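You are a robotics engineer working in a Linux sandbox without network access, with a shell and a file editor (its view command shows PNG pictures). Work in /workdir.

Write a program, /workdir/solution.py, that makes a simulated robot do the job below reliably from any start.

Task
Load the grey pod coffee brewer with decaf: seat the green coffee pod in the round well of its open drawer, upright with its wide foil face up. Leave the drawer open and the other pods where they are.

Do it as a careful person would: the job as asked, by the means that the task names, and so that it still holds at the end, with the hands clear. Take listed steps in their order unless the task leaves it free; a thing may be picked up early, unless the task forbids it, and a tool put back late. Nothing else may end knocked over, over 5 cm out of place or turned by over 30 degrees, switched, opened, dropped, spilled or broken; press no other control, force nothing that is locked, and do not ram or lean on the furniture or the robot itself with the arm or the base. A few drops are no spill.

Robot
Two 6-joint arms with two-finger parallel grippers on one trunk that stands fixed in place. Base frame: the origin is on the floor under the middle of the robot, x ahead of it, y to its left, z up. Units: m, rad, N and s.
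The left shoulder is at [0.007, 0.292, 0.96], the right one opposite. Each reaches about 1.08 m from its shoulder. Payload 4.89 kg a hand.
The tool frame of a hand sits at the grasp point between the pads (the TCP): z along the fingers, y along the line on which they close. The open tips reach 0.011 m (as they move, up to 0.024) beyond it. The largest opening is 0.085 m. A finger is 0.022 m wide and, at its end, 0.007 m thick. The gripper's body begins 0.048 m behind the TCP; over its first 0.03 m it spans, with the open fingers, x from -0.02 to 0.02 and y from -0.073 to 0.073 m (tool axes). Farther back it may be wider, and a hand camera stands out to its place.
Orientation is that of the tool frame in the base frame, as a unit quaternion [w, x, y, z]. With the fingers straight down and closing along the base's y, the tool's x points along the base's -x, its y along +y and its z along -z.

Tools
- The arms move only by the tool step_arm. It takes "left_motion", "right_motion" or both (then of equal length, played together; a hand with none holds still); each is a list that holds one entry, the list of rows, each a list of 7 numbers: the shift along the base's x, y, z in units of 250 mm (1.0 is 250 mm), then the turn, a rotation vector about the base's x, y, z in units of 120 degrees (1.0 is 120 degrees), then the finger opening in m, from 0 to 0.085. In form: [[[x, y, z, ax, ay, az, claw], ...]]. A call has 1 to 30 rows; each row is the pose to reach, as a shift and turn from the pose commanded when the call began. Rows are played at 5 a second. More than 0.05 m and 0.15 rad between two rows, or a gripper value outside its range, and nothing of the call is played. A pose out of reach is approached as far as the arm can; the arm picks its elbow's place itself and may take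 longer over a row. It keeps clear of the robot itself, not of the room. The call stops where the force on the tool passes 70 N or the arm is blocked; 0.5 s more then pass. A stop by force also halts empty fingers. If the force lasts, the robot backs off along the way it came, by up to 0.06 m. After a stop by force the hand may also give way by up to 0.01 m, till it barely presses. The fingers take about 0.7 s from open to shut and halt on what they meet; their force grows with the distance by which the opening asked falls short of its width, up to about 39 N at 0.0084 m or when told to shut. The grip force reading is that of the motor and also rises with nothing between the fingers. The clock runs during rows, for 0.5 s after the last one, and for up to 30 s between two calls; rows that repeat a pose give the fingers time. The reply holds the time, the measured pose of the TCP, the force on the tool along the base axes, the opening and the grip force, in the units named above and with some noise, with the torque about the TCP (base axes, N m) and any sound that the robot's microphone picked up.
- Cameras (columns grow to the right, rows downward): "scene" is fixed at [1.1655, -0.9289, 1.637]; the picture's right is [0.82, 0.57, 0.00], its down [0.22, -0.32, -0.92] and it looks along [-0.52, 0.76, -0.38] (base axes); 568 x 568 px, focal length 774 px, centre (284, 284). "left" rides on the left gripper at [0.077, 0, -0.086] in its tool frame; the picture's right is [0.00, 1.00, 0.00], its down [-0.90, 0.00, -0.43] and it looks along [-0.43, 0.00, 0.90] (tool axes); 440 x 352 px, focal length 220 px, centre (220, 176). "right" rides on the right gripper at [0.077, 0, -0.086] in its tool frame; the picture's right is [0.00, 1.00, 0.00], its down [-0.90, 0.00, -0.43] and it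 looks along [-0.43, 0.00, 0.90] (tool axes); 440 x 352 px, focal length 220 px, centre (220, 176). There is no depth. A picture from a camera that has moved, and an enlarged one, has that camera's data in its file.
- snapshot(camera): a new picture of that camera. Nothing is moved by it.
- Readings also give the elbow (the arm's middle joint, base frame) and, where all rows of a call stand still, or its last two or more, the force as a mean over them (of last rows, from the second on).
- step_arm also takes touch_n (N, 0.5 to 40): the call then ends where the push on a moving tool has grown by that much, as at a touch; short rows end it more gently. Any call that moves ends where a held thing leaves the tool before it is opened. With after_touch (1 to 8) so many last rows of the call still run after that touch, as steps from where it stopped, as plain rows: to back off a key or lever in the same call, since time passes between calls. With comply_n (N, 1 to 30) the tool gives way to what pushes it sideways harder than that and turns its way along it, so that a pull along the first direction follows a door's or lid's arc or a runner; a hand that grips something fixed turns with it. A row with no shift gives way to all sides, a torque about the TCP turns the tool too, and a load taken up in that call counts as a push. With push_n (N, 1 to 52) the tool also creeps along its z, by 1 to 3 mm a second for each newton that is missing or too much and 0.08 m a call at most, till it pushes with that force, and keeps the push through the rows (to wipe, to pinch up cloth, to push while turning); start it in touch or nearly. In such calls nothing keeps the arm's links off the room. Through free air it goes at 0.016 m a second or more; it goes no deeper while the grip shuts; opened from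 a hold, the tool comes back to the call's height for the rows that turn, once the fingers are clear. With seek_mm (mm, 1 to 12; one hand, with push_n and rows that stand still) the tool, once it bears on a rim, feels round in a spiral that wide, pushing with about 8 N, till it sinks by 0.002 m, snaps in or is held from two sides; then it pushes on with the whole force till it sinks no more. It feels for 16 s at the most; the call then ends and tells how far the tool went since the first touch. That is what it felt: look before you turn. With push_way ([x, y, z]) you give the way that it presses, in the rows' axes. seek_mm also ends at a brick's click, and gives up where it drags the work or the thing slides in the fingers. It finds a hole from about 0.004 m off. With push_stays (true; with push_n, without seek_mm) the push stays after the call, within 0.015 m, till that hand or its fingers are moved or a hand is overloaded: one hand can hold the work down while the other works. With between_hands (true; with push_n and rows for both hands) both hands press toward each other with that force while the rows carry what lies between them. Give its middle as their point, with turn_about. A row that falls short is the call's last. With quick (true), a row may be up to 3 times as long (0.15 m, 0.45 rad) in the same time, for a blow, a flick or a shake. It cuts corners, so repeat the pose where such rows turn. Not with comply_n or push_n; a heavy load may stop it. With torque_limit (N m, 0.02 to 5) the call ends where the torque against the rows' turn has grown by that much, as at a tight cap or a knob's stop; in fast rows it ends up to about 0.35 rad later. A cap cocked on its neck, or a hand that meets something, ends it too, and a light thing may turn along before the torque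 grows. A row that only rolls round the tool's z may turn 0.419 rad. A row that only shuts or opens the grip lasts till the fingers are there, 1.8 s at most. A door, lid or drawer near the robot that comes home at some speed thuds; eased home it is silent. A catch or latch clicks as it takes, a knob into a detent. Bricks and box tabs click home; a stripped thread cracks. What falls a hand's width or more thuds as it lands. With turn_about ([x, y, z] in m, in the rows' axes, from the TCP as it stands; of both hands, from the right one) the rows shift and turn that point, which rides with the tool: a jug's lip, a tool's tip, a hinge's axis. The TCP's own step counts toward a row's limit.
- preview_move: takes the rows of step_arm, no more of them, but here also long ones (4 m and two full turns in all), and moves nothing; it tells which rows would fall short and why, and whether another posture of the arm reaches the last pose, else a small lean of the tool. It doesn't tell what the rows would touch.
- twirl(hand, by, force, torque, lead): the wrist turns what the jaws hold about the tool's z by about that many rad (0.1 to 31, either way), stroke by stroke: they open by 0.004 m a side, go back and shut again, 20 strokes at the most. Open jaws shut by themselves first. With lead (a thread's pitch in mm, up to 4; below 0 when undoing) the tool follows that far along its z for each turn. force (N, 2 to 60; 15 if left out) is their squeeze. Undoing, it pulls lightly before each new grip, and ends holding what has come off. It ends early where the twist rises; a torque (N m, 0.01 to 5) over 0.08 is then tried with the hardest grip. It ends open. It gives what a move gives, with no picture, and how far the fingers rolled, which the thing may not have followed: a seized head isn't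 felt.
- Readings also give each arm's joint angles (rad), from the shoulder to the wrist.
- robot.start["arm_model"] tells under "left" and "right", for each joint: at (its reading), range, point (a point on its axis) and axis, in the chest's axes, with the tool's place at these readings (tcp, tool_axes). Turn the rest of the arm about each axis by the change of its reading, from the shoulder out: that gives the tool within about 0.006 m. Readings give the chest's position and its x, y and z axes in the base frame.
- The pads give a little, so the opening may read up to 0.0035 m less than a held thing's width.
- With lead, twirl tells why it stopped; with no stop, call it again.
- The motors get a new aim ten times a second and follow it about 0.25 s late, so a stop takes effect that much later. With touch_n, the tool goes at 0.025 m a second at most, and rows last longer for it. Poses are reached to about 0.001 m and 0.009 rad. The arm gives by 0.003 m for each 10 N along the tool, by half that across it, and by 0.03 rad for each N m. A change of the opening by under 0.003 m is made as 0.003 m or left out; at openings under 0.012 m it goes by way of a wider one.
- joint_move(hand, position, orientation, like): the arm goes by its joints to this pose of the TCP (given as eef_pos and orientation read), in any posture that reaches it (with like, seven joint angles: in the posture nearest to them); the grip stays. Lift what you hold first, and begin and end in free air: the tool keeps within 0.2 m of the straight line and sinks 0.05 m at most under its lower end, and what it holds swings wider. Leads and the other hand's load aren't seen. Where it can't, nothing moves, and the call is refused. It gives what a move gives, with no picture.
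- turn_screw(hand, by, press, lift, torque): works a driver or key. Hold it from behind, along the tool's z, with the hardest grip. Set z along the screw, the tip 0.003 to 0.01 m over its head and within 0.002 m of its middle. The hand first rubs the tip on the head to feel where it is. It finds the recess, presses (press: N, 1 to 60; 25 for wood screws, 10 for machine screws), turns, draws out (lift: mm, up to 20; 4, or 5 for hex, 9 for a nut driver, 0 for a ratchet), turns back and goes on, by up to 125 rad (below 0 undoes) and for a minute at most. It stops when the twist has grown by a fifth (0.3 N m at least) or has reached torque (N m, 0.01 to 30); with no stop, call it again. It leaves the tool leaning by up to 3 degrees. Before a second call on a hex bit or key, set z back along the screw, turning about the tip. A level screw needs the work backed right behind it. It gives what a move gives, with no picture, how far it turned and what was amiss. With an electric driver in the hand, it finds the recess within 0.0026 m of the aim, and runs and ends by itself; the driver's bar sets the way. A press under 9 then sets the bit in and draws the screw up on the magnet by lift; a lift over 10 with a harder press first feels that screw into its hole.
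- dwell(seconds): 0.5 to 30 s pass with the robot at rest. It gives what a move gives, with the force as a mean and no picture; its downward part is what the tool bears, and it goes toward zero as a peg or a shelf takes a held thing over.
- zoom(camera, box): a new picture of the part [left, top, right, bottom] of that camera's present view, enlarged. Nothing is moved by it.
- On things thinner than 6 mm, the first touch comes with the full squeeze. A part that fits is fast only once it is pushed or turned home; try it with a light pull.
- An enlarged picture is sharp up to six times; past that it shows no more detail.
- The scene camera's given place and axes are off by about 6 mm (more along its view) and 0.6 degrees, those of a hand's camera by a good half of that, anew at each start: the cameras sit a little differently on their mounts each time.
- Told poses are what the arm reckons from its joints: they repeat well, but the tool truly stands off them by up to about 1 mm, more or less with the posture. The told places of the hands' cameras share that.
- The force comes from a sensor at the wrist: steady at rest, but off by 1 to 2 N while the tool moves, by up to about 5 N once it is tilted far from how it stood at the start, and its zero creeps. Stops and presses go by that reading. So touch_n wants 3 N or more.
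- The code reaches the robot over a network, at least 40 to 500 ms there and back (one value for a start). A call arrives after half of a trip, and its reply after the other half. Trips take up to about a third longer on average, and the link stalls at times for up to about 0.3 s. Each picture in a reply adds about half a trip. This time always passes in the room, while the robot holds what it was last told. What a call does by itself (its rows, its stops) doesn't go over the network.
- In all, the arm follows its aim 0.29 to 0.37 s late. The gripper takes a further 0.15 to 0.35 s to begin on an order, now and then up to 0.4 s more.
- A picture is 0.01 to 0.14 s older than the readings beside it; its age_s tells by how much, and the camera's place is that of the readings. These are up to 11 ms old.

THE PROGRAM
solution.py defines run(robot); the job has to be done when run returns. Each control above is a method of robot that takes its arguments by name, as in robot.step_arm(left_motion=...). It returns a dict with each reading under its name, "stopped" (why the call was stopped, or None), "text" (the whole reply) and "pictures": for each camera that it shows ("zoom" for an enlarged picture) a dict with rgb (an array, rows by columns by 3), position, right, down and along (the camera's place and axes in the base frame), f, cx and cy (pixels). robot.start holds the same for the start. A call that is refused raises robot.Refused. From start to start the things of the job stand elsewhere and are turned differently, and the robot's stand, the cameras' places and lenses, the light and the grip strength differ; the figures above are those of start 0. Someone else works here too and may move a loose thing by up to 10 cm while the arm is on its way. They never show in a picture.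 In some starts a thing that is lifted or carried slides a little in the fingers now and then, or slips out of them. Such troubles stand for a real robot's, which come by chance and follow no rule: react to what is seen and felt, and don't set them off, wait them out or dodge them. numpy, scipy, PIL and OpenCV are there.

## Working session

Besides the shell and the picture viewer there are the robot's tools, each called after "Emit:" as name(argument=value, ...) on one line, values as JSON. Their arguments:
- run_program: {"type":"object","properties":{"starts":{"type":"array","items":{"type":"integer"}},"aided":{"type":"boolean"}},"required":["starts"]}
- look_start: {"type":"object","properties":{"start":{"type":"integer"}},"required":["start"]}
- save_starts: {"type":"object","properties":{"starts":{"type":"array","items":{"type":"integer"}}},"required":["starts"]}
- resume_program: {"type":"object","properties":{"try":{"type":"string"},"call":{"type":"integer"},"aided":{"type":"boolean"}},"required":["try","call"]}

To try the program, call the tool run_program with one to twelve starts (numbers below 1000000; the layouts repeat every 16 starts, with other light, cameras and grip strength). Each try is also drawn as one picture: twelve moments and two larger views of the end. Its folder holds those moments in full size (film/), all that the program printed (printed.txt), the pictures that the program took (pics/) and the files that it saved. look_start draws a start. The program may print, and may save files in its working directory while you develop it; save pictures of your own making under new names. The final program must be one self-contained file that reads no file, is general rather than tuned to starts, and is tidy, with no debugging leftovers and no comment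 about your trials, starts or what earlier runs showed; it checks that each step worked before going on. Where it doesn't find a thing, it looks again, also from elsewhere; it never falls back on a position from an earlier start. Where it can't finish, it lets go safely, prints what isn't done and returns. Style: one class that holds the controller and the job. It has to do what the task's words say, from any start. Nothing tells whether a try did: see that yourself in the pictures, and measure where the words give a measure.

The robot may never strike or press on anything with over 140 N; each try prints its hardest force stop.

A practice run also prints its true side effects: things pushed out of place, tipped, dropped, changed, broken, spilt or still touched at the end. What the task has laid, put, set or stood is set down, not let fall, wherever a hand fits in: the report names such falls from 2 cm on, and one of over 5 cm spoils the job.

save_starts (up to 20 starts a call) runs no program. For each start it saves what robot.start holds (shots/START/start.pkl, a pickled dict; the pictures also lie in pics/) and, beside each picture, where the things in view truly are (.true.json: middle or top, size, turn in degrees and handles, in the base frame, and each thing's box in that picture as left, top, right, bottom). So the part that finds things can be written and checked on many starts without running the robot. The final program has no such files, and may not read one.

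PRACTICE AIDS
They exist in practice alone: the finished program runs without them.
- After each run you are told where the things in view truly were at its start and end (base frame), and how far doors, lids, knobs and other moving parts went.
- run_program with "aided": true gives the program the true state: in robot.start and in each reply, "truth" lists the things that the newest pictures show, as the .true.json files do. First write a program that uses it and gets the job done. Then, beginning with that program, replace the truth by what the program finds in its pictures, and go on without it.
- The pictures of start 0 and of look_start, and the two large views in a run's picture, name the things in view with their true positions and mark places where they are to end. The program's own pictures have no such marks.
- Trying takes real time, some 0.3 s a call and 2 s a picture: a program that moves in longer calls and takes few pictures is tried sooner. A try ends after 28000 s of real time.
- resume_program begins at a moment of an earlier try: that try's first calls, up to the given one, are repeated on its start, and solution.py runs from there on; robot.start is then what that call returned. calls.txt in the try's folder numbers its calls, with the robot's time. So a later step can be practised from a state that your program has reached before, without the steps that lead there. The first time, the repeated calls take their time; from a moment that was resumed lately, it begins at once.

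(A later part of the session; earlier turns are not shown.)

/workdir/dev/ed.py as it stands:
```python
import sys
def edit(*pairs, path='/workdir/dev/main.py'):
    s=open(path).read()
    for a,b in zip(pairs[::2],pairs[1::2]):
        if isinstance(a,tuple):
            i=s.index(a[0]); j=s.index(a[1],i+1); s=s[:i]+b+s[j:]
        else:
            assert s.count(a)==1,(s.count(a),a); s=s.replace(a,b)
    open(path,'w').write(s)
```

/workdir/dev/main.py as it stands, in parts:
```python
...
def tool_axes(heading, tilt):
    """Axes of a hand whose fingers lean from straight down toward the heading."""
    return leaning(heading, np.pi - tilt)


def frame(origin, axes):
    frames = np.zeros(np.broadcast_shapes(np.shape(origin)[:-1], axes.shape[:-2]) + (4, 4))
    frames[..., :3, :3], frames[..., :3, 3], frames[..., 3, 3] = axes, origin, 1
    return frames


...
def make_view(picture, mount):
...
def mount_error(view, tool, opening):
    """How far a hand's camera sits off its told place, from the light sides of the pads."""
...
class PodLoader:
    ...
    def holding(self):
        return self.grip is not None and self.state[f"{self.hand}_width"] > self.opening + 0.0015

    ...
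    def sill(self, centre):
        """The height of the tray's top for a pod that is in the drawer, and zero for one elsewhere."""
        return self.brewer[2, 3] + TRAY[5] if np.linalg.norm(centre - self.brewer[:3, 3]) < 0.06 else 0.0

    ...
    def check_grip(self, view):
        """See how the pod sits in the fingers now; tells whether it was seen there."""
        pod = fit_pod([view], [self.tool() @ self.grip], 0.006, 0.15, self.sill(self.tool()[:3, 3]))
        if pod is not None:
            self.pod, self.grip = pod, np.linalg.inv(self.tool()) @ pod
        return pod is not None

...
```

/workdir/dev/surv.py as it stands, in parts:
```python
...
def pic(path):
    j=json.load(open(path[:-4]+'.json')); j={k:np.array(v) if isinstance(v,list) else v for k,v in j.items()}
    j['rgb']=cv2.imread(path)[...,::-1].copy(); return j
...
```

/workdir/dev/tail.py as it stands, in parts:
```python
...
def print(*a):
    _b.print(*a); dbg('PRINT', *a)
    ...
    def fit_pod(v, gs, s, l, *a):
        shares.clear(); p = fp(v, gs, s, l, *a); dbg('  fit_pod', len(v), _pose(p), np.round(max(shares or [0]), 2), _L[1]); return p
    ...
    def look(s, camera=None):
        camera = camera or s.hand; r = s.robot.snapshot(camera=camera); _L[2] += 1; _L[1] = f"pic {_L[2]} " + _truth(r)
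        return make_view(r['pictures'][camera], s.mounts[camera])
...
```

```bash
cd /workdir; sed -n 36,110p runs/020_start46/log.txt | cut -c1-190; ls runs/020_start46/pics | grep png | tr '\n' ' '
```

```text
[45.4 cpu 6.1] find_pod right [0.999 0.044 0.   ] 0.9190550495146779
[45.4 cpu 6.1] measure_pod [0.693 0.077 1.202]
[48.1 cpu 6.2]   step r 2 [0.651 0.049 1.352] z:(hd 33 pol 155) xz -0.42 w 0.0661 g 0.0 q [ 0.5  0.5  0.5  1.5  1.5 -0.1] 
[51.1 cpu 6.4]   step r 8 [0.601 0.094 1.333] z:(hd -13 pol 140) xz -0.65 w 0.0661 g 0.1 q [0.8 0.5 0.7 1.6 2.1 0.8] 
[51.1 cpu 6.7]   fit_pod 2 [0.681 0.072 1.202] z:(hd 15 pol 84) xz -0.98 0.74 pic 18 TRUE [0.681, 0.073, 1.202] tilt 82
[51.1 cpu 6.7] RES at [ 2. -8. 20.] [-1.   0.2  0.1]
[51.1 cpu 6.7] pick_up
[53.6 cpu 6.9]   step r 4 [0.628 0.059 1.298] z:(hd 14 pol 138) xz -0.67 w 0.0661 g 0.0 q [0.6 0.3 1.2 2.2 1.8 0.3] 
[53.6 cpu 6.9]   fit_pod 1 [0.674 0.071 1.204] z:(hd 15 pol 82) xz -0.99 0.77 pic 19 TRUE [0.681, 0.073, 1.202] tilt 82
[56.5 cpu 6.9]   step r 5 [0.652 0.065 1.265] z:(hd 14 pol 138) xz -0.67 w 0.0661 g 0.1 q [0.6 0.3 1.2 2.2 1.8 0.3] 
[56.5 cpu 7.0]   fit_pod 1 [0.675 0.071 1.203] z:(hd 15 pol 82) xz -0.99 0.76 pic 20 TRUE [0.681, 0.073, 1.202] tilt 82
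[59.6 cpu 7.0]   step r 6 [0.683 0.073 1.231] z:(hd 14 pol 138) xz -0.67 w 0.0661 g 0.0 q [0.6 0.4 1.2 2.3 1.8 0.2] 
[59.6 cpu 7.0]   fit_pod 1 [0.679 0.072 1.201] z:(hd 15 pol 82) xz -0.99 0.51 pic 21 TRUE [0.681, 0.073, 1.202] tilt 82
[59.6 cpu 7.0] PRINT The pod is not where it was.
[59.6 cpu 7.0] let_go
[61.4 cpu 7.0]   step r 2 [0.683 0.073 1.231] z:(hd 14 pol 138) xz -0.67 w 0.0661 g 0.1 q [0.6 0.4 1.2 2.3 1.8 0.2] 
[62.8 cpu 7.0]   step r 3 [0.638 0.061 1.283] z:(hd 14 pol 138) xz -0.67 w 0.0661 g 0.0 q [0.6 0.3 1.2 2.2 1.8 0.3] 
[62.8 cpu 7.0] find_pod right [0.999 0.044 0.   ] 0.9190550495146779
[62.8 cpu 7.0] measure_pod [0.711 0.084 1.202]
[65.1 cpu 7.2]   step r 2 [0.624 0.08  1.334] z:(hd 3 pol 140) xz -0.64 w 0.0661 g 0.0 q [0.7 0.4 0.9 1.9 2.  0.5] 
[67.7 cpu 7.3]   step r 6 [0.649 0.048 1.352] z:(hd 32 pol 155) xz -0.42 w 0.0661 g 0.1 q [ 0.5  0.5  0.5  1.5  1.5 -0.1] 
[67.7 cpu 7.6]   fit_pod 2 [0.68  0.072 1.203] z:(hd 15 pol 82) xz -0.99 0.76 pic 25 TRUE [0.681, 0.073, 1.202] tilt 82
[67.7 cpu 7.6] RES at [ 2. -7. 21.] [-1.   0.1  0.1]
[67.7 cpu 7.6] pick_up
[70.3 cpu 7.8]   step r 4 [0.63  0.059 1.297] z:(hd 14 pol 138) xz -0.67 w 0.0661 g 0.1 q [0.6 0.3 1.2 2.2 1.8 0.3] 
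[70.3 cpu 7.8]   fit_pod 1 [0.675 0.071 1.204] z:(hd 15 pol 82) xz -0.99 0.77 pic 26 TRUE [0.681, 0.073, 1.202] tilt 82
[73.2 cpu 7.8]   step r 6 [0.653 0.065 1.264] z:(hd 14 pol 138) xz -0.67 w 0.0661 g 0.1 q [0.6 0.3 1.2 2.2 1.8 0.3] 
[73.2 cpu 7.9]   fit_pod 1 [0.675 0.071 1.203] z:(hd 15 pol 82) xz -0.99 0.74 pic 27 TRUE [0.681, 0.073, 1.202] tilt 82
[76.2 cpu 7.9]   step r 6 [0.682 0.073 1.231] z:(hd 14 pol 138) xz -0.67 w 0.0661 g 0.0 q [0.6 0.4 1.2 2.3 1.8 0.2] 
[76.2 cpu 7.9]   fit_pod 1 [0.681 0.072 1.201] z:(hd 15 pol 82) xz -0.99 0.54 pic 28 TRUE [0.681, 0.073, 1.202] tilt 82
[76.2 cpu 7.9] PRINT The pod is not where it was.
[76.2 cpu 7.9] let_go
[77.8 cpu 7.9]   step r 2 [0.682 0.073 1.231] z:(hd 14 pol 138) xz -0.67 w 0.0661 g 0.0 q [0.6 0.4 1.2 2.3 1.8 0.2] 
[79.3 cpu 7.9]   step r 3 [0.637 0.062 1.282] z:(hd 14 pol 138) xz -0.66 w 0.0661 g 0.0 q [0.6 0.3 1.2 2.2 1.8 0.3] 
[79.3 cpu 7.9] find_pod right [0.999 0.044 0.   ] 0.9190550495146779
[79.3 cpu 8.0] measure_pod [0.713 0.082 1.202]
[81.6 cpu 8.2]   step r 2 [0.63  0.057 1.334] z:(hd 17 pol 140) xz -0.64 w 0.0661 g 0.1 q [0.6 0.3 1.  2.  1.7 0.2] 
[84.2 cpu 8.4]   step r 6 [0.607 0.096 1.334] z:(hd -11 pol 140) xz -0.64 w 0.0661 g 0.1 q [0.7 0.5 0.7 1.7 2.1 0.8] 
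[84.2 cpu 8.9]   fit_pod 2 [0.677 0.074 1.205] z:(hd 10 pol 95) xz -0.99 0.69 pic 32 TRUE [0.681, 0.073, 1.202] tilt 82
[84.2 cpu 8.9] RES at [  5. -11.  24.] [-1.   0.2 -0.1]
[84.2 cpu 8.9] pick_up
[86.9 cpu 9.2]   step r 4 [0.598 0.055 1.297] z:(hd 13 pol 138) xz -0.67 w 0.0661 g 0.1 q [0.6 0.2 1.2 2.2 1.8 0.3] 
[86.9 cpu 9.2]   fit_pod 1 [0.68  0.074 1.204] z:(hd 10 pol 95) xz -1.00 0.67 pic 33 TRUE [0.681, 0.073, 1.202] tilt 82
[90.1 cpu 9.2]   step r 7 [0.631 0.064 1.263] z:(hd 13 pol 138) xz -0.67 w 0.0661 g 0.1 q [0.6 0.3 1.2 2.2 1.8 0.3] 
[90.1 cpu 9.3]   fit_pod 1 [0.682 0.074 1.204] z:(hd 10 pol 95) xz -1.00 0.69 pic 34 TRUE [0.681, 0.073, 1.202] tilt 82
[93.2 cpu 9.3]   step r 6 [0.661 0.07  1.229] z:(hd 14 pol 138) xz -0.67 w 0.0661 g 0.1 q [0.6 0.4 1.2 2.3 1.8 0.3] 
[93.2 cpu 9.4]   fit_pod 1 None 0.33 pic 35 TRUE [0.681, 0.073, 1.202] tilt 82
[93.2 cpu 9.4] PRINT The pod is not where it was.
[93.2 cpu 9.4] let_go
[95.0 cpu 9.4]   step r 2 [0.661 0.07  1.229] z:(hd 14 pol 138) xz -0.67 w 0.0661 g 0.1 q [0.6 0.4 1.2 2.3 1.8 0.3] 
[96.5 cpu 9.4]   step r 3 [0.616 0.058 1.281] z:(hd 14 pol 138) xz -0.67 w 0.0661 g 0.0 q [0.6 0.3 1.2 2.2 1.8 0.3] 
[96.5 cpu 9.4] find_pod right [0.999 0.044 0.   ] 0.9190550495146779
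[96.5 cpu 9.4] measure_pod [0.723 0.084 1.202]
[98.9 cpu 9.6]   step r 2 [0.64  0.058 1.334] z:(hd 18 pol 140) xz -0.64 w 0.0661 g 0.0 q [0.6 0.3 1.  2.  1.7 0.2] 
[101.6 cpu 9.8]   step r 6 [0.657 0.039 1.351] z:(hd 47 pol 155) xz -0.42 w 0.0661 g 0.0 q [ 0.4  0.5  0.5  1.4  1.4 -0.4] 
[101.6 cpu 10.3]   fit_pod 2 [0.683 0.073 1.201] z:(hd 14 pol 79) xz -0.98 0.73 pic 39 TRUE [0.681, 0.073, 1.202] tilt 82
[101.6 cpu 10.3] RES at [-0. -8. 19.] [-1.   0.2  0.1]
[101.6 cpu 10.3] pick_up
[104.9 cpu 10.7]   step r 6 [0.631 0.06  1.297] z:(hd 14 pol 138) xz -0.67 w 0.0661 g 0.0 q [0.6 0.3 1.2 2.2 1.8 0.3] 
[104.9 cpu 10.7]   fit_pod 1 [0.675 0.071 1.204] z:(hd 14 pol 82) xz -0.99 0.8 pic 40 TRUE [0.681, 0.073, 1.202] tilt 82
[107.6 cpu 10.7]   step r 5 [0.653 0.065 1.267] z:(hd 14 pol 138) xz -0.67 w 0.0661 g 0.0 q [0.6 0.3 1.2 2.2 1.8 0.3] 
[107.6 cpu 10.8]   fit_pod 1 [0.676 0.071 1.203] z:(hd 14 pol 82) xz -0.99 0.77 pic 41 TRUE [0.681, 0.073, 1.202] tilt 82
[110.7 cpu 10.8]   step r 6 [0.683 0.073 1.233] z:(hd 14 pol 138) xz -0.67 w 0.0661 g 0.1 q [0.6 0.4 1.2 2.3 1.8 0.2] 
[110.7 cpu 10.8]   fit_pod 1 [0.678 0.072 1.202] z:(hd 14 pol 82) xz -0.99 0.56 pic 42 TRUE [0.681, 0.073, 1.202] tilt 82
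[112.9 cpu 10.8]   step r 2 [0.683 0.073 1.233] z:(hd 14 pol 138) xz -0.67 w 0.0376 g 18.7 q [0.6 0.4 1.2 2.3 1.8 0.2] 
[112.9 cpu 10.9]   fit_pod 1 None 0.4 pic 43 TRUE [0.681, 0.073, 1.202] tilt 82
[112.9 cpu 10.9] PRINT The pod is not well between the fingers.
[112.9 cpu 10.9] let_go
[115.2 cpu 10.9]   step r 2 [0.683 0.073 1.233] z:(hd 14 pol 138) xz -0.67 w 0.0665 g 0.1 q [0.6 0.4 1.2 2.3 1.8 0.2] 
[116.7 cpu 10.9]   step r 3 [0.637 0.061 1.285] z:(hd 14 pol 138) xz -0.67 w 0.0665 g 0.0 q [0.6 0.3 1.2 2.2 1.8 0.3] 
[116.7 cpu 10.9] find_pod right [0.999 0.044 0.   ] 0.9190550495146779
[116.7 cpu 10.9] measure_pod [0.712 0.077 1.202]
[119.0 cpu 11.1]   step r 2 [0.624 0.074 1.334] z:(hd 2 pol 140) xz -0.65 w 0.0665 g 0.1 q [0.7 0.4 0.9 1.9 2.  0.5] 
[121.7 cpu 11.3]   step r 6 [0.65  0.045 1.351] z:(hd 33 pol 155) xz -0.42 w 0.0665 g 0.1 q [ 0.5  0.5  0.5  1.5  1.5 -0.1] 
[121.7 cpu 11.7]   fit_pod 2 [0.676 0.069 1.207] z:(hd 10 pol 99) xz -0.99 0.62 pic 47 TRUE [0.682, 0.07, 1.202] tilt 82
000_left.png 000_right.png 000_scene.png 002_left.png 004_right.png 006_scene.png 008_right.png 009_scene.png 011_right.png 014_right.png 016_right.png 019_right.png 021_right.png 024_right.png 026_right.png 031_right.png 033_right.png 038_right.png 039_scene.png 041_right.png 044_right.png 046_right.png 049_right.png 051_right.png 055_right.png 056_scene.png 058_right.png 060_right.png 063_right.png 065_right.png 068_right.png 071_right.png 072_scene.png 074_right.png 076_right.png 079_right.png 081_right.png 084_right.png 087_right.png 088_scene.png 090_right.png 092_right.png 095_right.png 097_right.png 100_right.png 102_right.png 106_right.png 107_scene.png 109_right.png 111_right.png 114_right.png 116_right.png 118_right.png 122_right.png 123_scene.png 125_right.png 127_right.png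 130_right.png 133_right.png 134_scene.png 136_right.png 138_right.png 140_right.png 143_right.png 145_right.png 148_right.png 151_right.png 152_scene.png 154_right.png 156_right.png 158_right.png 162_right.png 163_scene.png 165_right.png 167_right.png 169_right.png 172_right.png 175_right.png 176_scene.png 178_right.png 180_right.png 182_right.png 186_right.png 187_scene.png 189_right.png 191_right.png 193_right.png 196_right.png 199_right.png 200_scene.png 202_right.png 204_right.png 206_right.png 209_right.png 210_scene.png 212_right.png 214_right.png 216_right.png 
```

```bash
cd /workdir; python3 - <<'E'
import cv2,numpy as np
d='runs/020_start46/pics/'
ims=[cv2.imread(d+f'{n}_right.png') for n in ('046','049','051','100','102','084')]
cv2.imwrite('dev/v.png',np.vstack([np.hstack(ims[:3]),np.hstack(ims[3:])]))
E
```

```text
(no output)
```

View /workdir/dev/v.png

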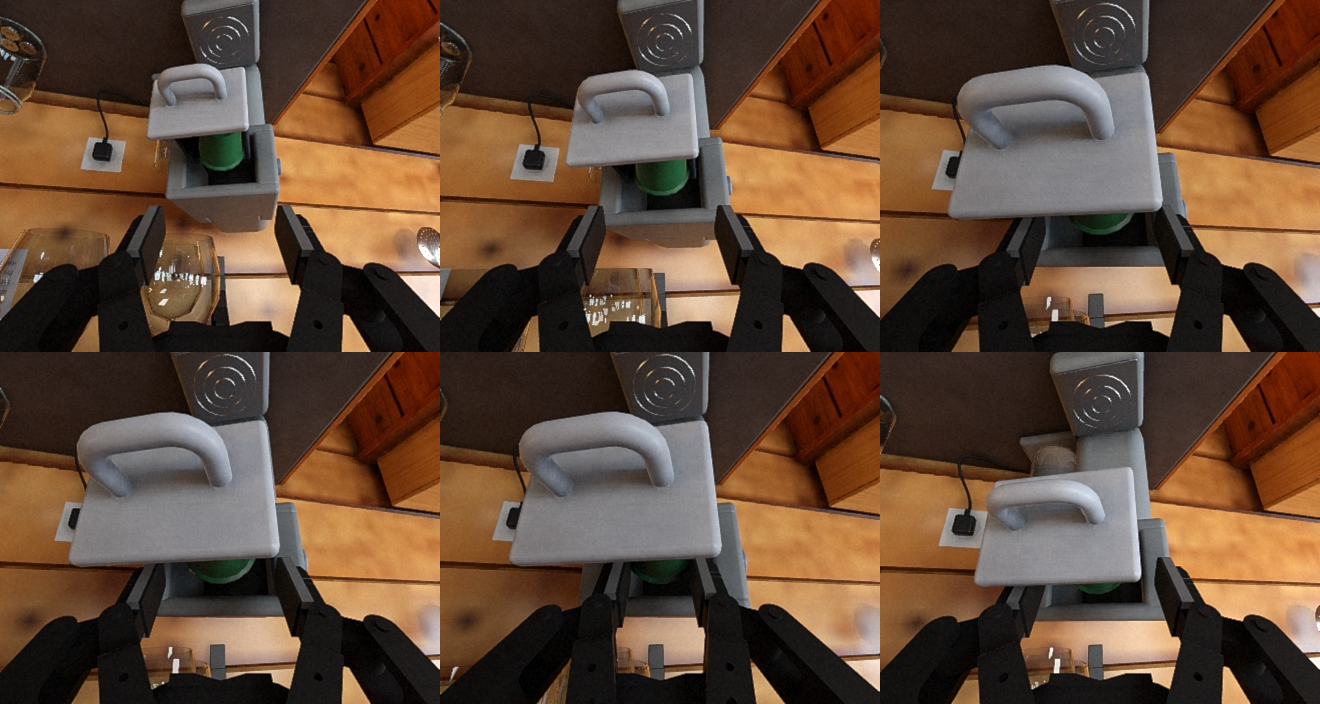

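```bash
cd /workdir; python3 - <<'E'
import sys; sys.path.insert(0,'dev')
from ed import edit
edit(
'''        for ahead, leeway in ((0.045, 0.012), (0.0, 0.005), (None, 0.004)):
            pod = fit_pod([self.look()], [self.pod], 0.008, 0.02, self.sill(self.pod[:3, 3]))
''','''        hidden = self.sill(self.pod[:3, 3]) > 0  # by the drawer's front plate
        for ahead, leeway in ((0.045, 0.012), (0.0, 0.005), (None, 0.004)):
            pod = self.pod if hidden else fit_pod([self.look()], [self.pod], 0.008, 0.02)
''',
'self.holding() and self.check_grip(self.look())','self.holding() and (hidden or self.check_grip(self.look()))',
'np.sign(axis[2]) * axis)  # toward its higher end','axis if axis[2] > -0.3 else -axis)  # its higher end',
)
E
cat dev/main.py dev/tail.py dev/stress5.py > solution.py
```

```text
(no output)
```

Emit:
run_program(starts=[40,46], aided=true)

```text
start 40: the program ran to its end; ended at 465 s after 329 calls; force stops 0; side effects: none; picture: runs/021_start40/film.png
truly, at the start (base frame, m): coffee pod middle [0.705, -0.187, 0.94], turned 157.0 degrees; pod seat top [0.72, 0.178, 1.182], turned -21.0 degrees; large cup button middle [0.686, 0.267, 1.203], slid to -0.0 (shut 0.0, open 0.004); pod drawer middle [0.713, 0.159, 1.194], slid to 0.085 (shut 0.0, open 0.085); small cup button middle [0.699, 0.3, 1.203], slid to -0.0 (shut 0.0, open 0.004); wine glass middle [0.793, 0.228, 1.373], turned -135.0 degrees
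truly, at the end (base frame, m): coffee pod middle [0.722, 0.175, 1.202], turned -7.0 degrees; pod seat top [0.72, 0.178, 1.182], turned -21.0 degrees
truly, parts that move: large cup button slides from 0 (shut) to 4 (open) mm: -0 at the start, -0 to -0 on the way, -0 at the end; pod drawer slides from 0 (shut) to 85 (open) mm: 85 at the start, 84.2 to 85 on the way, 84.9 at the end; small cup button slides from 0 (shut) to 4 (open) mm: -0 at the start, -0 to -0 on the way, -0 at the end; coffee drawer slides from 0 (shut) to 420 (open) mm: 0 at the start, 0 to 0 on the way, 0 at the end

start 46: the program ran to its end; ended at 324 s after 203 calls; force stops 0; side effects: none; picture: runs/021_start46/film.png
truly, at the start (base frame, m): coffee pod middle [0.482, 0.024, 0.94], turned 14.0 degrees; pod seat top [0.685, 0.066, 1.182], turned -66.0 degrees; pod drawer middle [0.666, 0.058, 1.194], slid to 0.085 (shut 0.0, open 0.085); wine glass middle [0.765, -0.06, 1.373], turned 180.0 degrees; large cup button middle [0.724, 0.153, 1.203], slid to -0.0 (shut 0.0, open 0.004)
truly, at the end (base frame, m): coffee pod middle [0.685, 0.069, 1.202], turned -38.0 degrees; pod seat top [0.685, 0.066, 1.182], turned -66.0 degrees
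truly, parts that move: pod drawer slides from 0 (shut) to 85 (open) mm: 85 at the start, 84.8 to 85 on the way, 84.8 at the end; large cup button slides from 0 (shut) to 4 (open) mm: -0 at the start, -0 to -0 on the way, -0 at the end; small cup button slides from 0 (shut) to 4 (open) mm: -0 at the start, -0 to -0 on the way, -0 at the end
```

```bash
cd /workdir; python3 dev/lg.py 21
```

```text
start40 [465.2 cpu 54.6 low0.6 brewer 0.56 [0.715 0.176 1.183] 68.0 pod[ 0.705 -0.187 0.942]1/0.76  at [ 341.  127. -242.] [-0.  0.  1.] seat_pod   pod[0.719 0.178 1.209]53/0.6  at [ 2. -1. 27.] [-0.7 -0.4  0.6] SLIP@1.285 podNone/0.5 pod[0.708 0.179 1.212]45/0.6  at [  4. -12.  29.] [-0.7 -0.1  0.7] seat_pod seat_pod put_aside noroute pod[0.619 0.122 0.941]83/0.6  at [  89.  -74. -242.] [0.4 0.9 0.1] seat_pod seat_pod put_aside pod[0.611 0.114 0.942]1/0.83  at [  99.  -80. -241.] [-0.  0.  1.] seat_pod   pod[0.72 0.173 1.203]85/0.67  at [ 6.  1. 21.] [-1.  -0.1  0.1] seat_pod seat_pod put_aside pod[0.61 0.115 0.939]81/0.53  at [  99.  -81. -243.] [-0.4 -0.9  0.1] seat_pod seat_pod put_aside pod[0.582 0.124 0.941]2/0.84  at [ 100. -110. -241.] [-0.  0.  1.] seat_pod   podNone/0.46 pod[0.722 0.191 1.21 ]69/0.54  at [-11.  -3.  28.] [ 0.8 -0.5  0.4] seat_pod miss0.41 seat_pod miss0.38 put_aside miss0.39 pod[0.596 0.113 0.94 ]84/0.58  at [ 106.  -93. -242.] [0.5 0.9 0.1] seat_pod seat_pod put_aside pod[0.6 0.088 0.941]1/0.8  at [ 128.  -80. -241.] [-0.  0.  1.] seat_pod miss0.45 pod[0.729 0.176 1.209]70/0.52  at [ 1.  9. 27.] [ 0.7 -0.6  0.3] seat_pod miss0.39 seat_pod miss0.39 put_aside miss0.4 pod[0.604 0.098 0.939]84/0.56  at [ 118.  -81. -243.] [-0.6 -0.8  0.1] seat_pod seat_pod put_aside pod[0.583 0.125 0.941]2/0.83  at [ 100. -110. -241.] [-0.  0.  1.] seat_pod
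start46 [323.8 cpu 35.6 low0.62 brewer 0.56 [0.685 0.066 1.18 ] 23.5 pod[0.482 0.023 0.94 ]1/0.79  at [ 203.  -41. -240.] [0. 0. 1.] seat_pod   pod[0.684 0.071 1.201]3/0.74  at [-1. -6. 20.] [0. 0. 1.]  SEATED seat_pod seat_pod put_aside pod[0.492 0.033 0.94 ]1/0.81  at [ 190.  -48. -242.] [0. 0. 1.] seat_pod   pod[0.696 0.064 1.194]39/0.62  at [-9.  6. 13.] [ 0.6 -0.2  0.8] seat_pod miss0.45 seat_pod miss0.44 put_aside miss0.41 pod[0.45 0.021 0.94 ]179/0.69  at [ 233.  -55. -241.] [-0. -0. -1.] The pod is not where it was. pod[0.451 0.021 0.938]179/0.64  at [ 232.  -55. -243.] [-0. -0. -1.] The pod is not where it was. pod[0.451 0.021 0.939]180/0.65  at [ 232.  -55. -243.] [-0. -0. -1.] seat_pod seat_pod put_aside pod[0.48 0.026 0.937]80/0.61  at [ 204.  -48. -245.] [ 0.2 -1.   0.1] seat_pod seat_pod put_aside pod[0.49 0.03 0.94]1/0.83  at [ 193.  -47. -241.] [0. 0. 1.] seat_pod   podNone/0.48 pod[0.686 0.069 1.201]3/0.71  at [-2. -2. 19.] [0. 0. 1.]  SEATED
```

```bash
cd /workdir; grep -h "fit_pod 2\|DROP" runs/021_start40/log.txt runs/021_start46/log.txt | cut -c1-170; tail -60 runs/021_start40/log.txt | grep -n "" | sed -n 1,1p; grep -n "miss\|None" runs/021_start40/log.txt | cut -c1-150
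```

```text
[14.7 cpu 3.6]   fit_pod 2 [ 0.705 -0.187  0.942] z:(hd -64 pol 1) xz -0.01 0.76 pic 7 TRUE [0.705, -0.187, 0.94] tilt 0
DROP [ 9. -9. 37.]
[54.9 cpu 8.4]   fit_pod 2 [0.719 0.178 1.209] z:(hd 102 pol 53) xz -0.79 0.6 pic 22 TRUE [0.718, 0.178, 1.208] tilt 53
[73.1 cpu 9.9]   fit_pod 2 None 0.5 pic 26 TRUE [0.716, 0.179, 1.208] tilt 45
[77.9 cpu 11.0]   fit_pod 2 [0.708 0.179 1.212] z:(hd 80 pol 45) xz -0.10 0.6 pic 30 TRUE [0.716, 0.179, 1.208] tilt 45
[112.7 cpu 14.0]   fit_pod 2 [0.619 0.122 0.941] z:(hd -45 pol 83) xz -0.99 0.6 pic 37 TRUE [0.619, 0.122, 0.94] tilt 82
[144.6 cpu 18.5]   fit_pod 2 [0.611 0.114 0.942] z:(hd 78 pol 1) xz -0.00 0.83 pic 48 TRUE [0.61, 0.115, 0.94] tilt 0
DROP [11. -9. 39.]
[176.9 cpu 23.0]   fit_pod 2 [0.72  0.173 1.203] z:(hd 75 pol 85) xz -1.00 0.67 pic 59 TRUE [0.72, 0.172, 1.201] tilt 83
[207.5 cpu 25.2]   fit_pod 2 [0.61  0.115 0.939] z:(hd 136 pol 81) xz -0.99 0.53 pic 66 TRUE [0.61, 0.113, 0.94] tilt 82
[240.8 cpu 29.9]   fit_pod 2 [0.582 0.124 0.941] z:(hd -31 pol 2) xz -0.02 0.84 pic 77 TRUE [0.582, 0.123, 0.94] tilt 0
DROP [ 4.  1. 35.]
[273.7 cpu 33.9]   fit_pod 2 None 0.46 pic 88 TRUE [0.717, 0.185, 1.202] tilt 0
[278.1 cpu 34.6]   fit_pod 2 [0.722 0.191 1.21 ] z:(hd -142 pol 69) xz -0.92 0.54 pic 92 TRUE [0.717, 0.185, 1.202] tilt 0
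[306.9 cpu 37.0]   fit_pod 2 [0.596 0.113 0.94 ] z:(hd -49 pol 84) xz -0.99 0.58 pic 99 TRUE [0.597, 0.114, 0.939] tilt 83
[338.9 cpu 40.5]   fit_pod 2 [0.6   0.088 0.941] z:(hd 53 pol 1) xz -0.01 0.8 pic 110 TRUE [0.6, 0.088, 0.94] tilt 0
[374.1 cpu 44.6]   fit_pod 2 [0.729 0.176 1.209] z:(hd -149 pol 70) xz -0.93 0.52 pic 126 TRUE [0.72, 0.17, 1.202] tilt 0
[401.9 cpu 46.6]   fit_pod 2 [0.604 0.098 0.939] z:(hd 124 pol 84) xz -0.99 0.56 pic 133 TRUE [0.604, 0.097, 0.939] tilt 83
[432.7 cpu 50.9]   fit_pod 2 [0.583 0.125 0.941] z:(hd -54 pol 2) xz -0.02 0.83 pic 144 TRUE [0.583, 0.124, 0.94] tilt 0
[16.4 cpu 3.6]   fit_pod 2 [0.482 0.023 0.94 ] z:(hd -55 pol 1) xz -0.01 0.79 pic 7 TRUE [0.482, 0.024, 0.94] tilt 0
DROP [21.  1. 59.]
[52.9 cpu 8.0]   fit_pod 2 [0.684 0.071 1.201] z:(hd -112 pol 3) xz 0.02 0.74 pic 18 TRUE [0.682, 0.072, 1.202] tilt 0
[82.5 cpu 10.3]   fit_pod 2 [0.492 0.033 0.94 ] z:(hd -56 pol 1) xz -0.01 0.81 pic 25 TRUE [0.492, 0.033, 0.94] tilt 0
DROP [  8. -15.  58.]
[119.1 cpu 14.3]   fit_pod 2 [0.696 0.064 1.194] z:(hd -174 pol 39) xz 0.62 0.62 pic 36 TRUE [0.686, 0.064, 1.202] tilt 180
[149.3 cpu 17.0]   fit_pod 2 [0.45  0.021 0.94 ] z:(hd -162 pol 179) xz 0.01 0.69 pic 43 TRUE [0.45, 0.022, 0.94] tilt 180
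[176.4 cpu 20.2]   fit_pod 2 [0.451 0.021 0.938] z:(hd 16 pol 179) xz -0.01 0.64 pic 50 TRUE [0.45, 0.022, 0.94] tilt 180
[201.1 cpu 22.7]   fit_pod 2 [0.451 0.021 0.939] z:(hd 84 pol 180) xz -0.00 0.65 pic 57 TRUE [0.45, 0.022, 0.94] tilt 180
[240.5 cpu 27.3]   fit_pod 2 [0.48  0.026 0.937] z:(hd 128 pol 80) xz -0.98 0.61 pic 68 TRUE [0.479, 0.027, 0.94] tilt 82
[274.4 cpu 31.2]   fit_pod 2 [0.49 0.03 0.94] z:(hd -63 pol 1) xz -0.01 0.83 pic 79 TRUE [0.489, 0.03, 0.94] tilt 0
DROP [ 9. -6. 42.]
[311.1 cpu 34.5]   fit_pod 2 None 0.48 pic 90 TRUE [0.685, 0.069, 1.202] tilt 0
[318.5 cpu 35.4]   fit_pod 2 [0.686 0.069 1.201] z:(hd -114 pol 3) xz 0.02 0.71 pic 94 TRUE [0.685, 0.069, 1.202] tilt 0
1:[396.7 cpu 45.7]   step r 3 [0.586 0.153 1.026] z:(hd -60 pol 152) xz 0.47 w 0.0656 g 0.0 q [ 0.8  0.8  0.7  1.4  2.  -1.3] 
53:[73.1 cpu 9.9]   fit_pod 2 None 0.5 pic 26 TRUE [0.716, 0.179, 1.208] tilt 45
219:[273.7 cpu 33.9]   fit_pod 2 None 0.46 pic 88 TRUE [0.717, 0.185, 1.202] tilt 0
232:[288.1 cpu 35.0]   fit_pod 1 None 0.41 pic 93 TRUE [0.716, 0.186, 1.267] tilt 0
234:[288.1 cpu 35.1]   fit_pod 1 None 0.38 pic 94 TRUE [0.716, 0.186, 1.267] tilt 0
236:[288.1 cpu 35.2]   fit_pod 1 None 0.39 pic 95 TRUE [0.716, 0.186, 1.267] tilt 0
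296:[363.3 cpu 43.4]   fit_pod 1 None 0.45 pic 118 TRUE [0.719, 0.169, 1.211] tilt 1
316:[384.2 cpu 45.0]   fit_pod 1 None 0.39 pic 127 TRUE [0.72, 0.171, 1.267] tilt 0
318:[384.2 cpu 45.1]   fit_pod 1 None 0.39 pic 128 TRUE [0.72, 0.171, 1.267] tilt 0
320:[384.2 cpu 45.2]   fit_pod 1 None 0.4 pic 129 TRUE [0.72, 0.171, 1.267] tilt 0
```

```bash
cd /workdir; sed -n 275,312p runs/021_start40/log.txt | cut -c1-170; cat > dev/pairs.py <<'E'
import sys,glob,re,numpy as np,pickle
sys.path.insert(0,'/workdir/dev')
import main as M
from surv import pic
from data import truth
def mounts(d):
    out={}
    for h in ('left','right'):
        p=pic(f'{d}/pics/000_{h}.png'); R=M.tool_axes(0,0); tool=M.frame(p['position']-R@M.CAMERA,R)
        out[h]=M.mount_error(M.make_view(p,np.zeros(3)),tool,0.0852)
    return out
def collect(pats):
    for d in sorted(sum((glob.glob('/workdir/runs/'+p) for p in pats),[])):
        s=int(d.split('start')[1]); mo=None; seen=[]
        fs=[f for f in sorted(glob.glob(d+'/pics/*.png')) if not f.split('/')[-1].startswith('000')]
        for l in open(d+'/log.txt'):
            m=re.search(r'fit_pod 2 .* pic (\d+) TRUE \[(.*)\] tilt (\d+)',l)
            if not m: continue
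            n=int(m.group(1)); tr=np.array(eval(m.group(2)))
            if n>len(fs) or 'scene' in fs[n-1] or 'scene' in fs[n-2]: continue
            mo=mo or mounts(d); two=fs[n-2:n]
            ps=[pic(p) for p in two]
            key=np.r_[ps[0]['position'],ps[1]['position'],tr]
            if any(abs(key-k).max()<0.008 for k in seen): continue
            seen.append(key)
            yield dict(name=f"{d.split('/')[-1]}:{n}",files=two,mount=mo[two[0].split('_')[-1][:-4]],true=tr,tilt=int(m.group(3)),s=s)
if __name__=='__main__':
    P=list(collect(['01[2-9]_start*','02*_start*'])); pickle.dump(P,open('/workdir/dev/pairs.pkl','wb'))
    print(len(P),sum(p['true'][2]>1.1 for p in P))
E
python3 dev/pairs.py
```

```text
[338.9 cpu 40.5] pick_up
[342.2 cpu 41.9]   step r 4 [0.545 0.055 1.02 ] z:(hd 31 pol 132) xz -0.74 w 0.066 g 0.2 q [0.6 0.3 2.  3.1 1.6 0. ] 
[342.2 cpu 42.0]   fit_pod 1 [0.6   0.088 0.941] z:(hd -82 pol 0) xz 0.00 0.82 pic 111 TRUE [0.6, 0.088, 0.94] tilt 0
[344.9 cpu 42.0]   step r 6 [0.574 0.072 0.989] z:(hd 31 pol 132) xz -0.74 w 0.066 g 0.0 q [0.6 0.4 1.9 3.2 1.6 0. ] 
[344.9 cpu 42.1]   fit_pod 1 [0.601 0.088 0.941] z:(hd -172 pol 0) xz 0.00 0.86 pic 112 TRUE [0.6, 0.088, 0.94] tilt 0
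[347.7 cpu 42.1]   step r 6 [0.602 0.089 0.96 ] z:(hd 32 pol 132) xz -0.74 w 0.066 g 0.1 q [0.6 0.5 1.8 3.2 1.6 0. ] 
[347.7 cpu 42.2]   fit_pod 1 [0.601 0.088 0.941] z:(hd 37 pol 1) xz -0.01 0.75 pic 113 TRUE [0.6, 0.088, 0.94] tilt 0
[350.3 cpu 42.2]   step r 2 [0.602 0.089 0.96 ] z:(hd 32 pol 132) xz -0.74 w 0.0444 g 19.7 q [0.6 0.5 1.8 3.2 1.6 0. ] 
[350.3 cpu 42.2]   fit_pod 1 [0.601 0.088 0.941] z:(hd 53 pol 1) xz -0.02 0.67 pic 114 TRUE [0.6, 0.088, 0.941] tilt 0
[351.8 cpu 42.2]   step r 3 [0.603 0.089 1.025] z:(hd 32 pol 132) xz -0.74 w 0.0444 g 19.6 q [0.6 0.4 1.8 3.1 1.6 0. ] 
[351.8 cpu 42.2] seat_pod
[351.8 cpu 42.3]   fit_pod 1 [0.604 0.09  1.005] z:(hd -161 pol 2) xz 0.03 0.74 pic 115 TRUE [0.6, 0.088, 1.006] tilt 0
[354.3 cpu 42.7]   step r 6 [0.668 0.039 1.026] z:(hd 69 pol 134) xz -0.72 w 0.0444 g 19.8 q [ 0.3  0.4  1.7  2.7  1.  -0.8] 
[356.9 cpu 42.9]   step r 8 [0.666 0.039 1.288] z:(hd 69 pol 134) xz -0.72 w 0.0444 g 19.8 q [ 0.3  0.3  1.2  2.   1.  -0.8] 
[358.8 cpu 42.9]   step r 6 [0.721 0.179 1.288] z:(hd 69 pol 134) xz -0.72 w 0.0444 g 20.0 q [ 0.4  0.7  0.6  1.9  1.1 -0.6] 
[358.8 cpu 42.9]   fit_pod 1 [0.72  0.177 1.269] z:(hd 67 pol 3) xz -0.05 0.65 pic 116 TRUE [0.719, 0.177, 1.268] tilt 2
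[358.8 cpu 43.0]   brewer refit 0.5 [0.721 0.179 1.182] 69.3
[360.9 cpu 43.1]   step r 5 [0.722 0.18  1.253] z:(hd 70 pol 131) xz -0.75 w 0.0444 g 19.5 q [ 0.4  0.7  0.8  2.1  1.  -0.6] 
[360.9 cpu 43.1]   fit_pod 1 [0.723 0.191 1.236] z:(hd -106 pol 4) xz 0.07 0.69 pic 117 TRUE [0.721, 0.178, 1.234] tilt 1
[360.9 cpu 43.2]   brewer refit 0.44 [0.721 0.18  1.182] 69.4
[363.3 cpu 43.3]   step r 4 [0.72  0.171 1.23 ] z:(hd 69 pol 135) xz -0.71 w 0.0444 g 19.5 q [ 0.4  0.6  0.8  2.1  1.1 -0.6] stopped in row 4 (right hand): the force on t
[363.3 cpu 43.4]   fit_pod 1 None 0.45 pic 118 TRUE [0.719, 0.169, 1.211] tilt 1
[363.3 cpu 43.4] let_go
[365.0 cpu 43.4]   step r 2 [0.72 0.17 1.23] z:(hd 69 pol 135) xz -0.71 w 0.0656 g 0.1 q [ 0.4  0.6  0.8  2.1  1.1 -0.6] 
[366.4 cpu 43.4]   step r 3 [0.702 0.124 1.279] z:(hd 69 pol 135) xz -0.71 w 0.0656 g 0.1 q [ 0.4  0.5  0.9  2.   1.  -0.6] 
[366.4 cpu 43.4] find_pod right [0.689 0.724 0.   ] 0.9209341121606887
[366.4 cpu 43.4] measure_pod [0.877 0.849 0.941]
[366.4 cpu 43.5] measure_pod [0.876 0.843 0.941]
[369.5 cpu 43.7]   step r 8 [0.58  0.041 1.457] z:(hd 47 pol 140) xz -0.64 w 0.0656 g 0.1 q [ 0.4  0.3  0.7  1.7  1.3 -0.3] 
[369.5 cpu 43.8] measure_pod [0.728 0.182 1.203]
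[371.9 cpu 44.0]   step r 6 [0.644 0.158 1.334] z:(hd 16 pol 140) xz -0.64 w 0.0656 g 0.1 q [0.7 0.6 0.6 1.8 1.8 0.3] 
[374.1 cpu 44.2]   step r 6 [0.667 0.109 1.334] z:(hd 46 pol 140) xz -0.65 w 0.0656 g 0.1 q [ 0.5  0.4  0.8  2.   1.4 -0.3] 
[374.1 cpu 44.6]   fit_pod 2 [0.729 0.176 1.209] z:(hd -149 pol 70) xz -0.93 0.52 pic 126 TRUE [0.72, 0.17, 1.202] tilt 0
[374.1 cpu 44.6] RES at [ 1.  9. 27.] [ 0.7 -0.6  0.3]
[374.1 cpu 44.6] pick_up
[376.2 cpu 45.0]   step r 2 [0.665 0.127 1.298] z:(hd 40 pol 138) xz -0.67 w 0.0656 g 0.0 q [ 0.5  0.4  1.   2.1  1.5 -0.1] 
[378.8 cpu 45.0]   step r 6 [0.69  0.145 1.264] z:(hd 40 pol 138) xz -0.67 w 0.0656 g 0.2 q [ 0.5  0.5  0.9  2.2  1.5 -0.1] 
[381.3 cpu 45.0]   step r 6 [0.712 0.165 1.23 ] z:(hd 39 pol 138) xz -0.67 w 0.0656 g 0.0 q [ 0.6  0.6  0.9  2.2  1.5 -0.1] 
147 43
```

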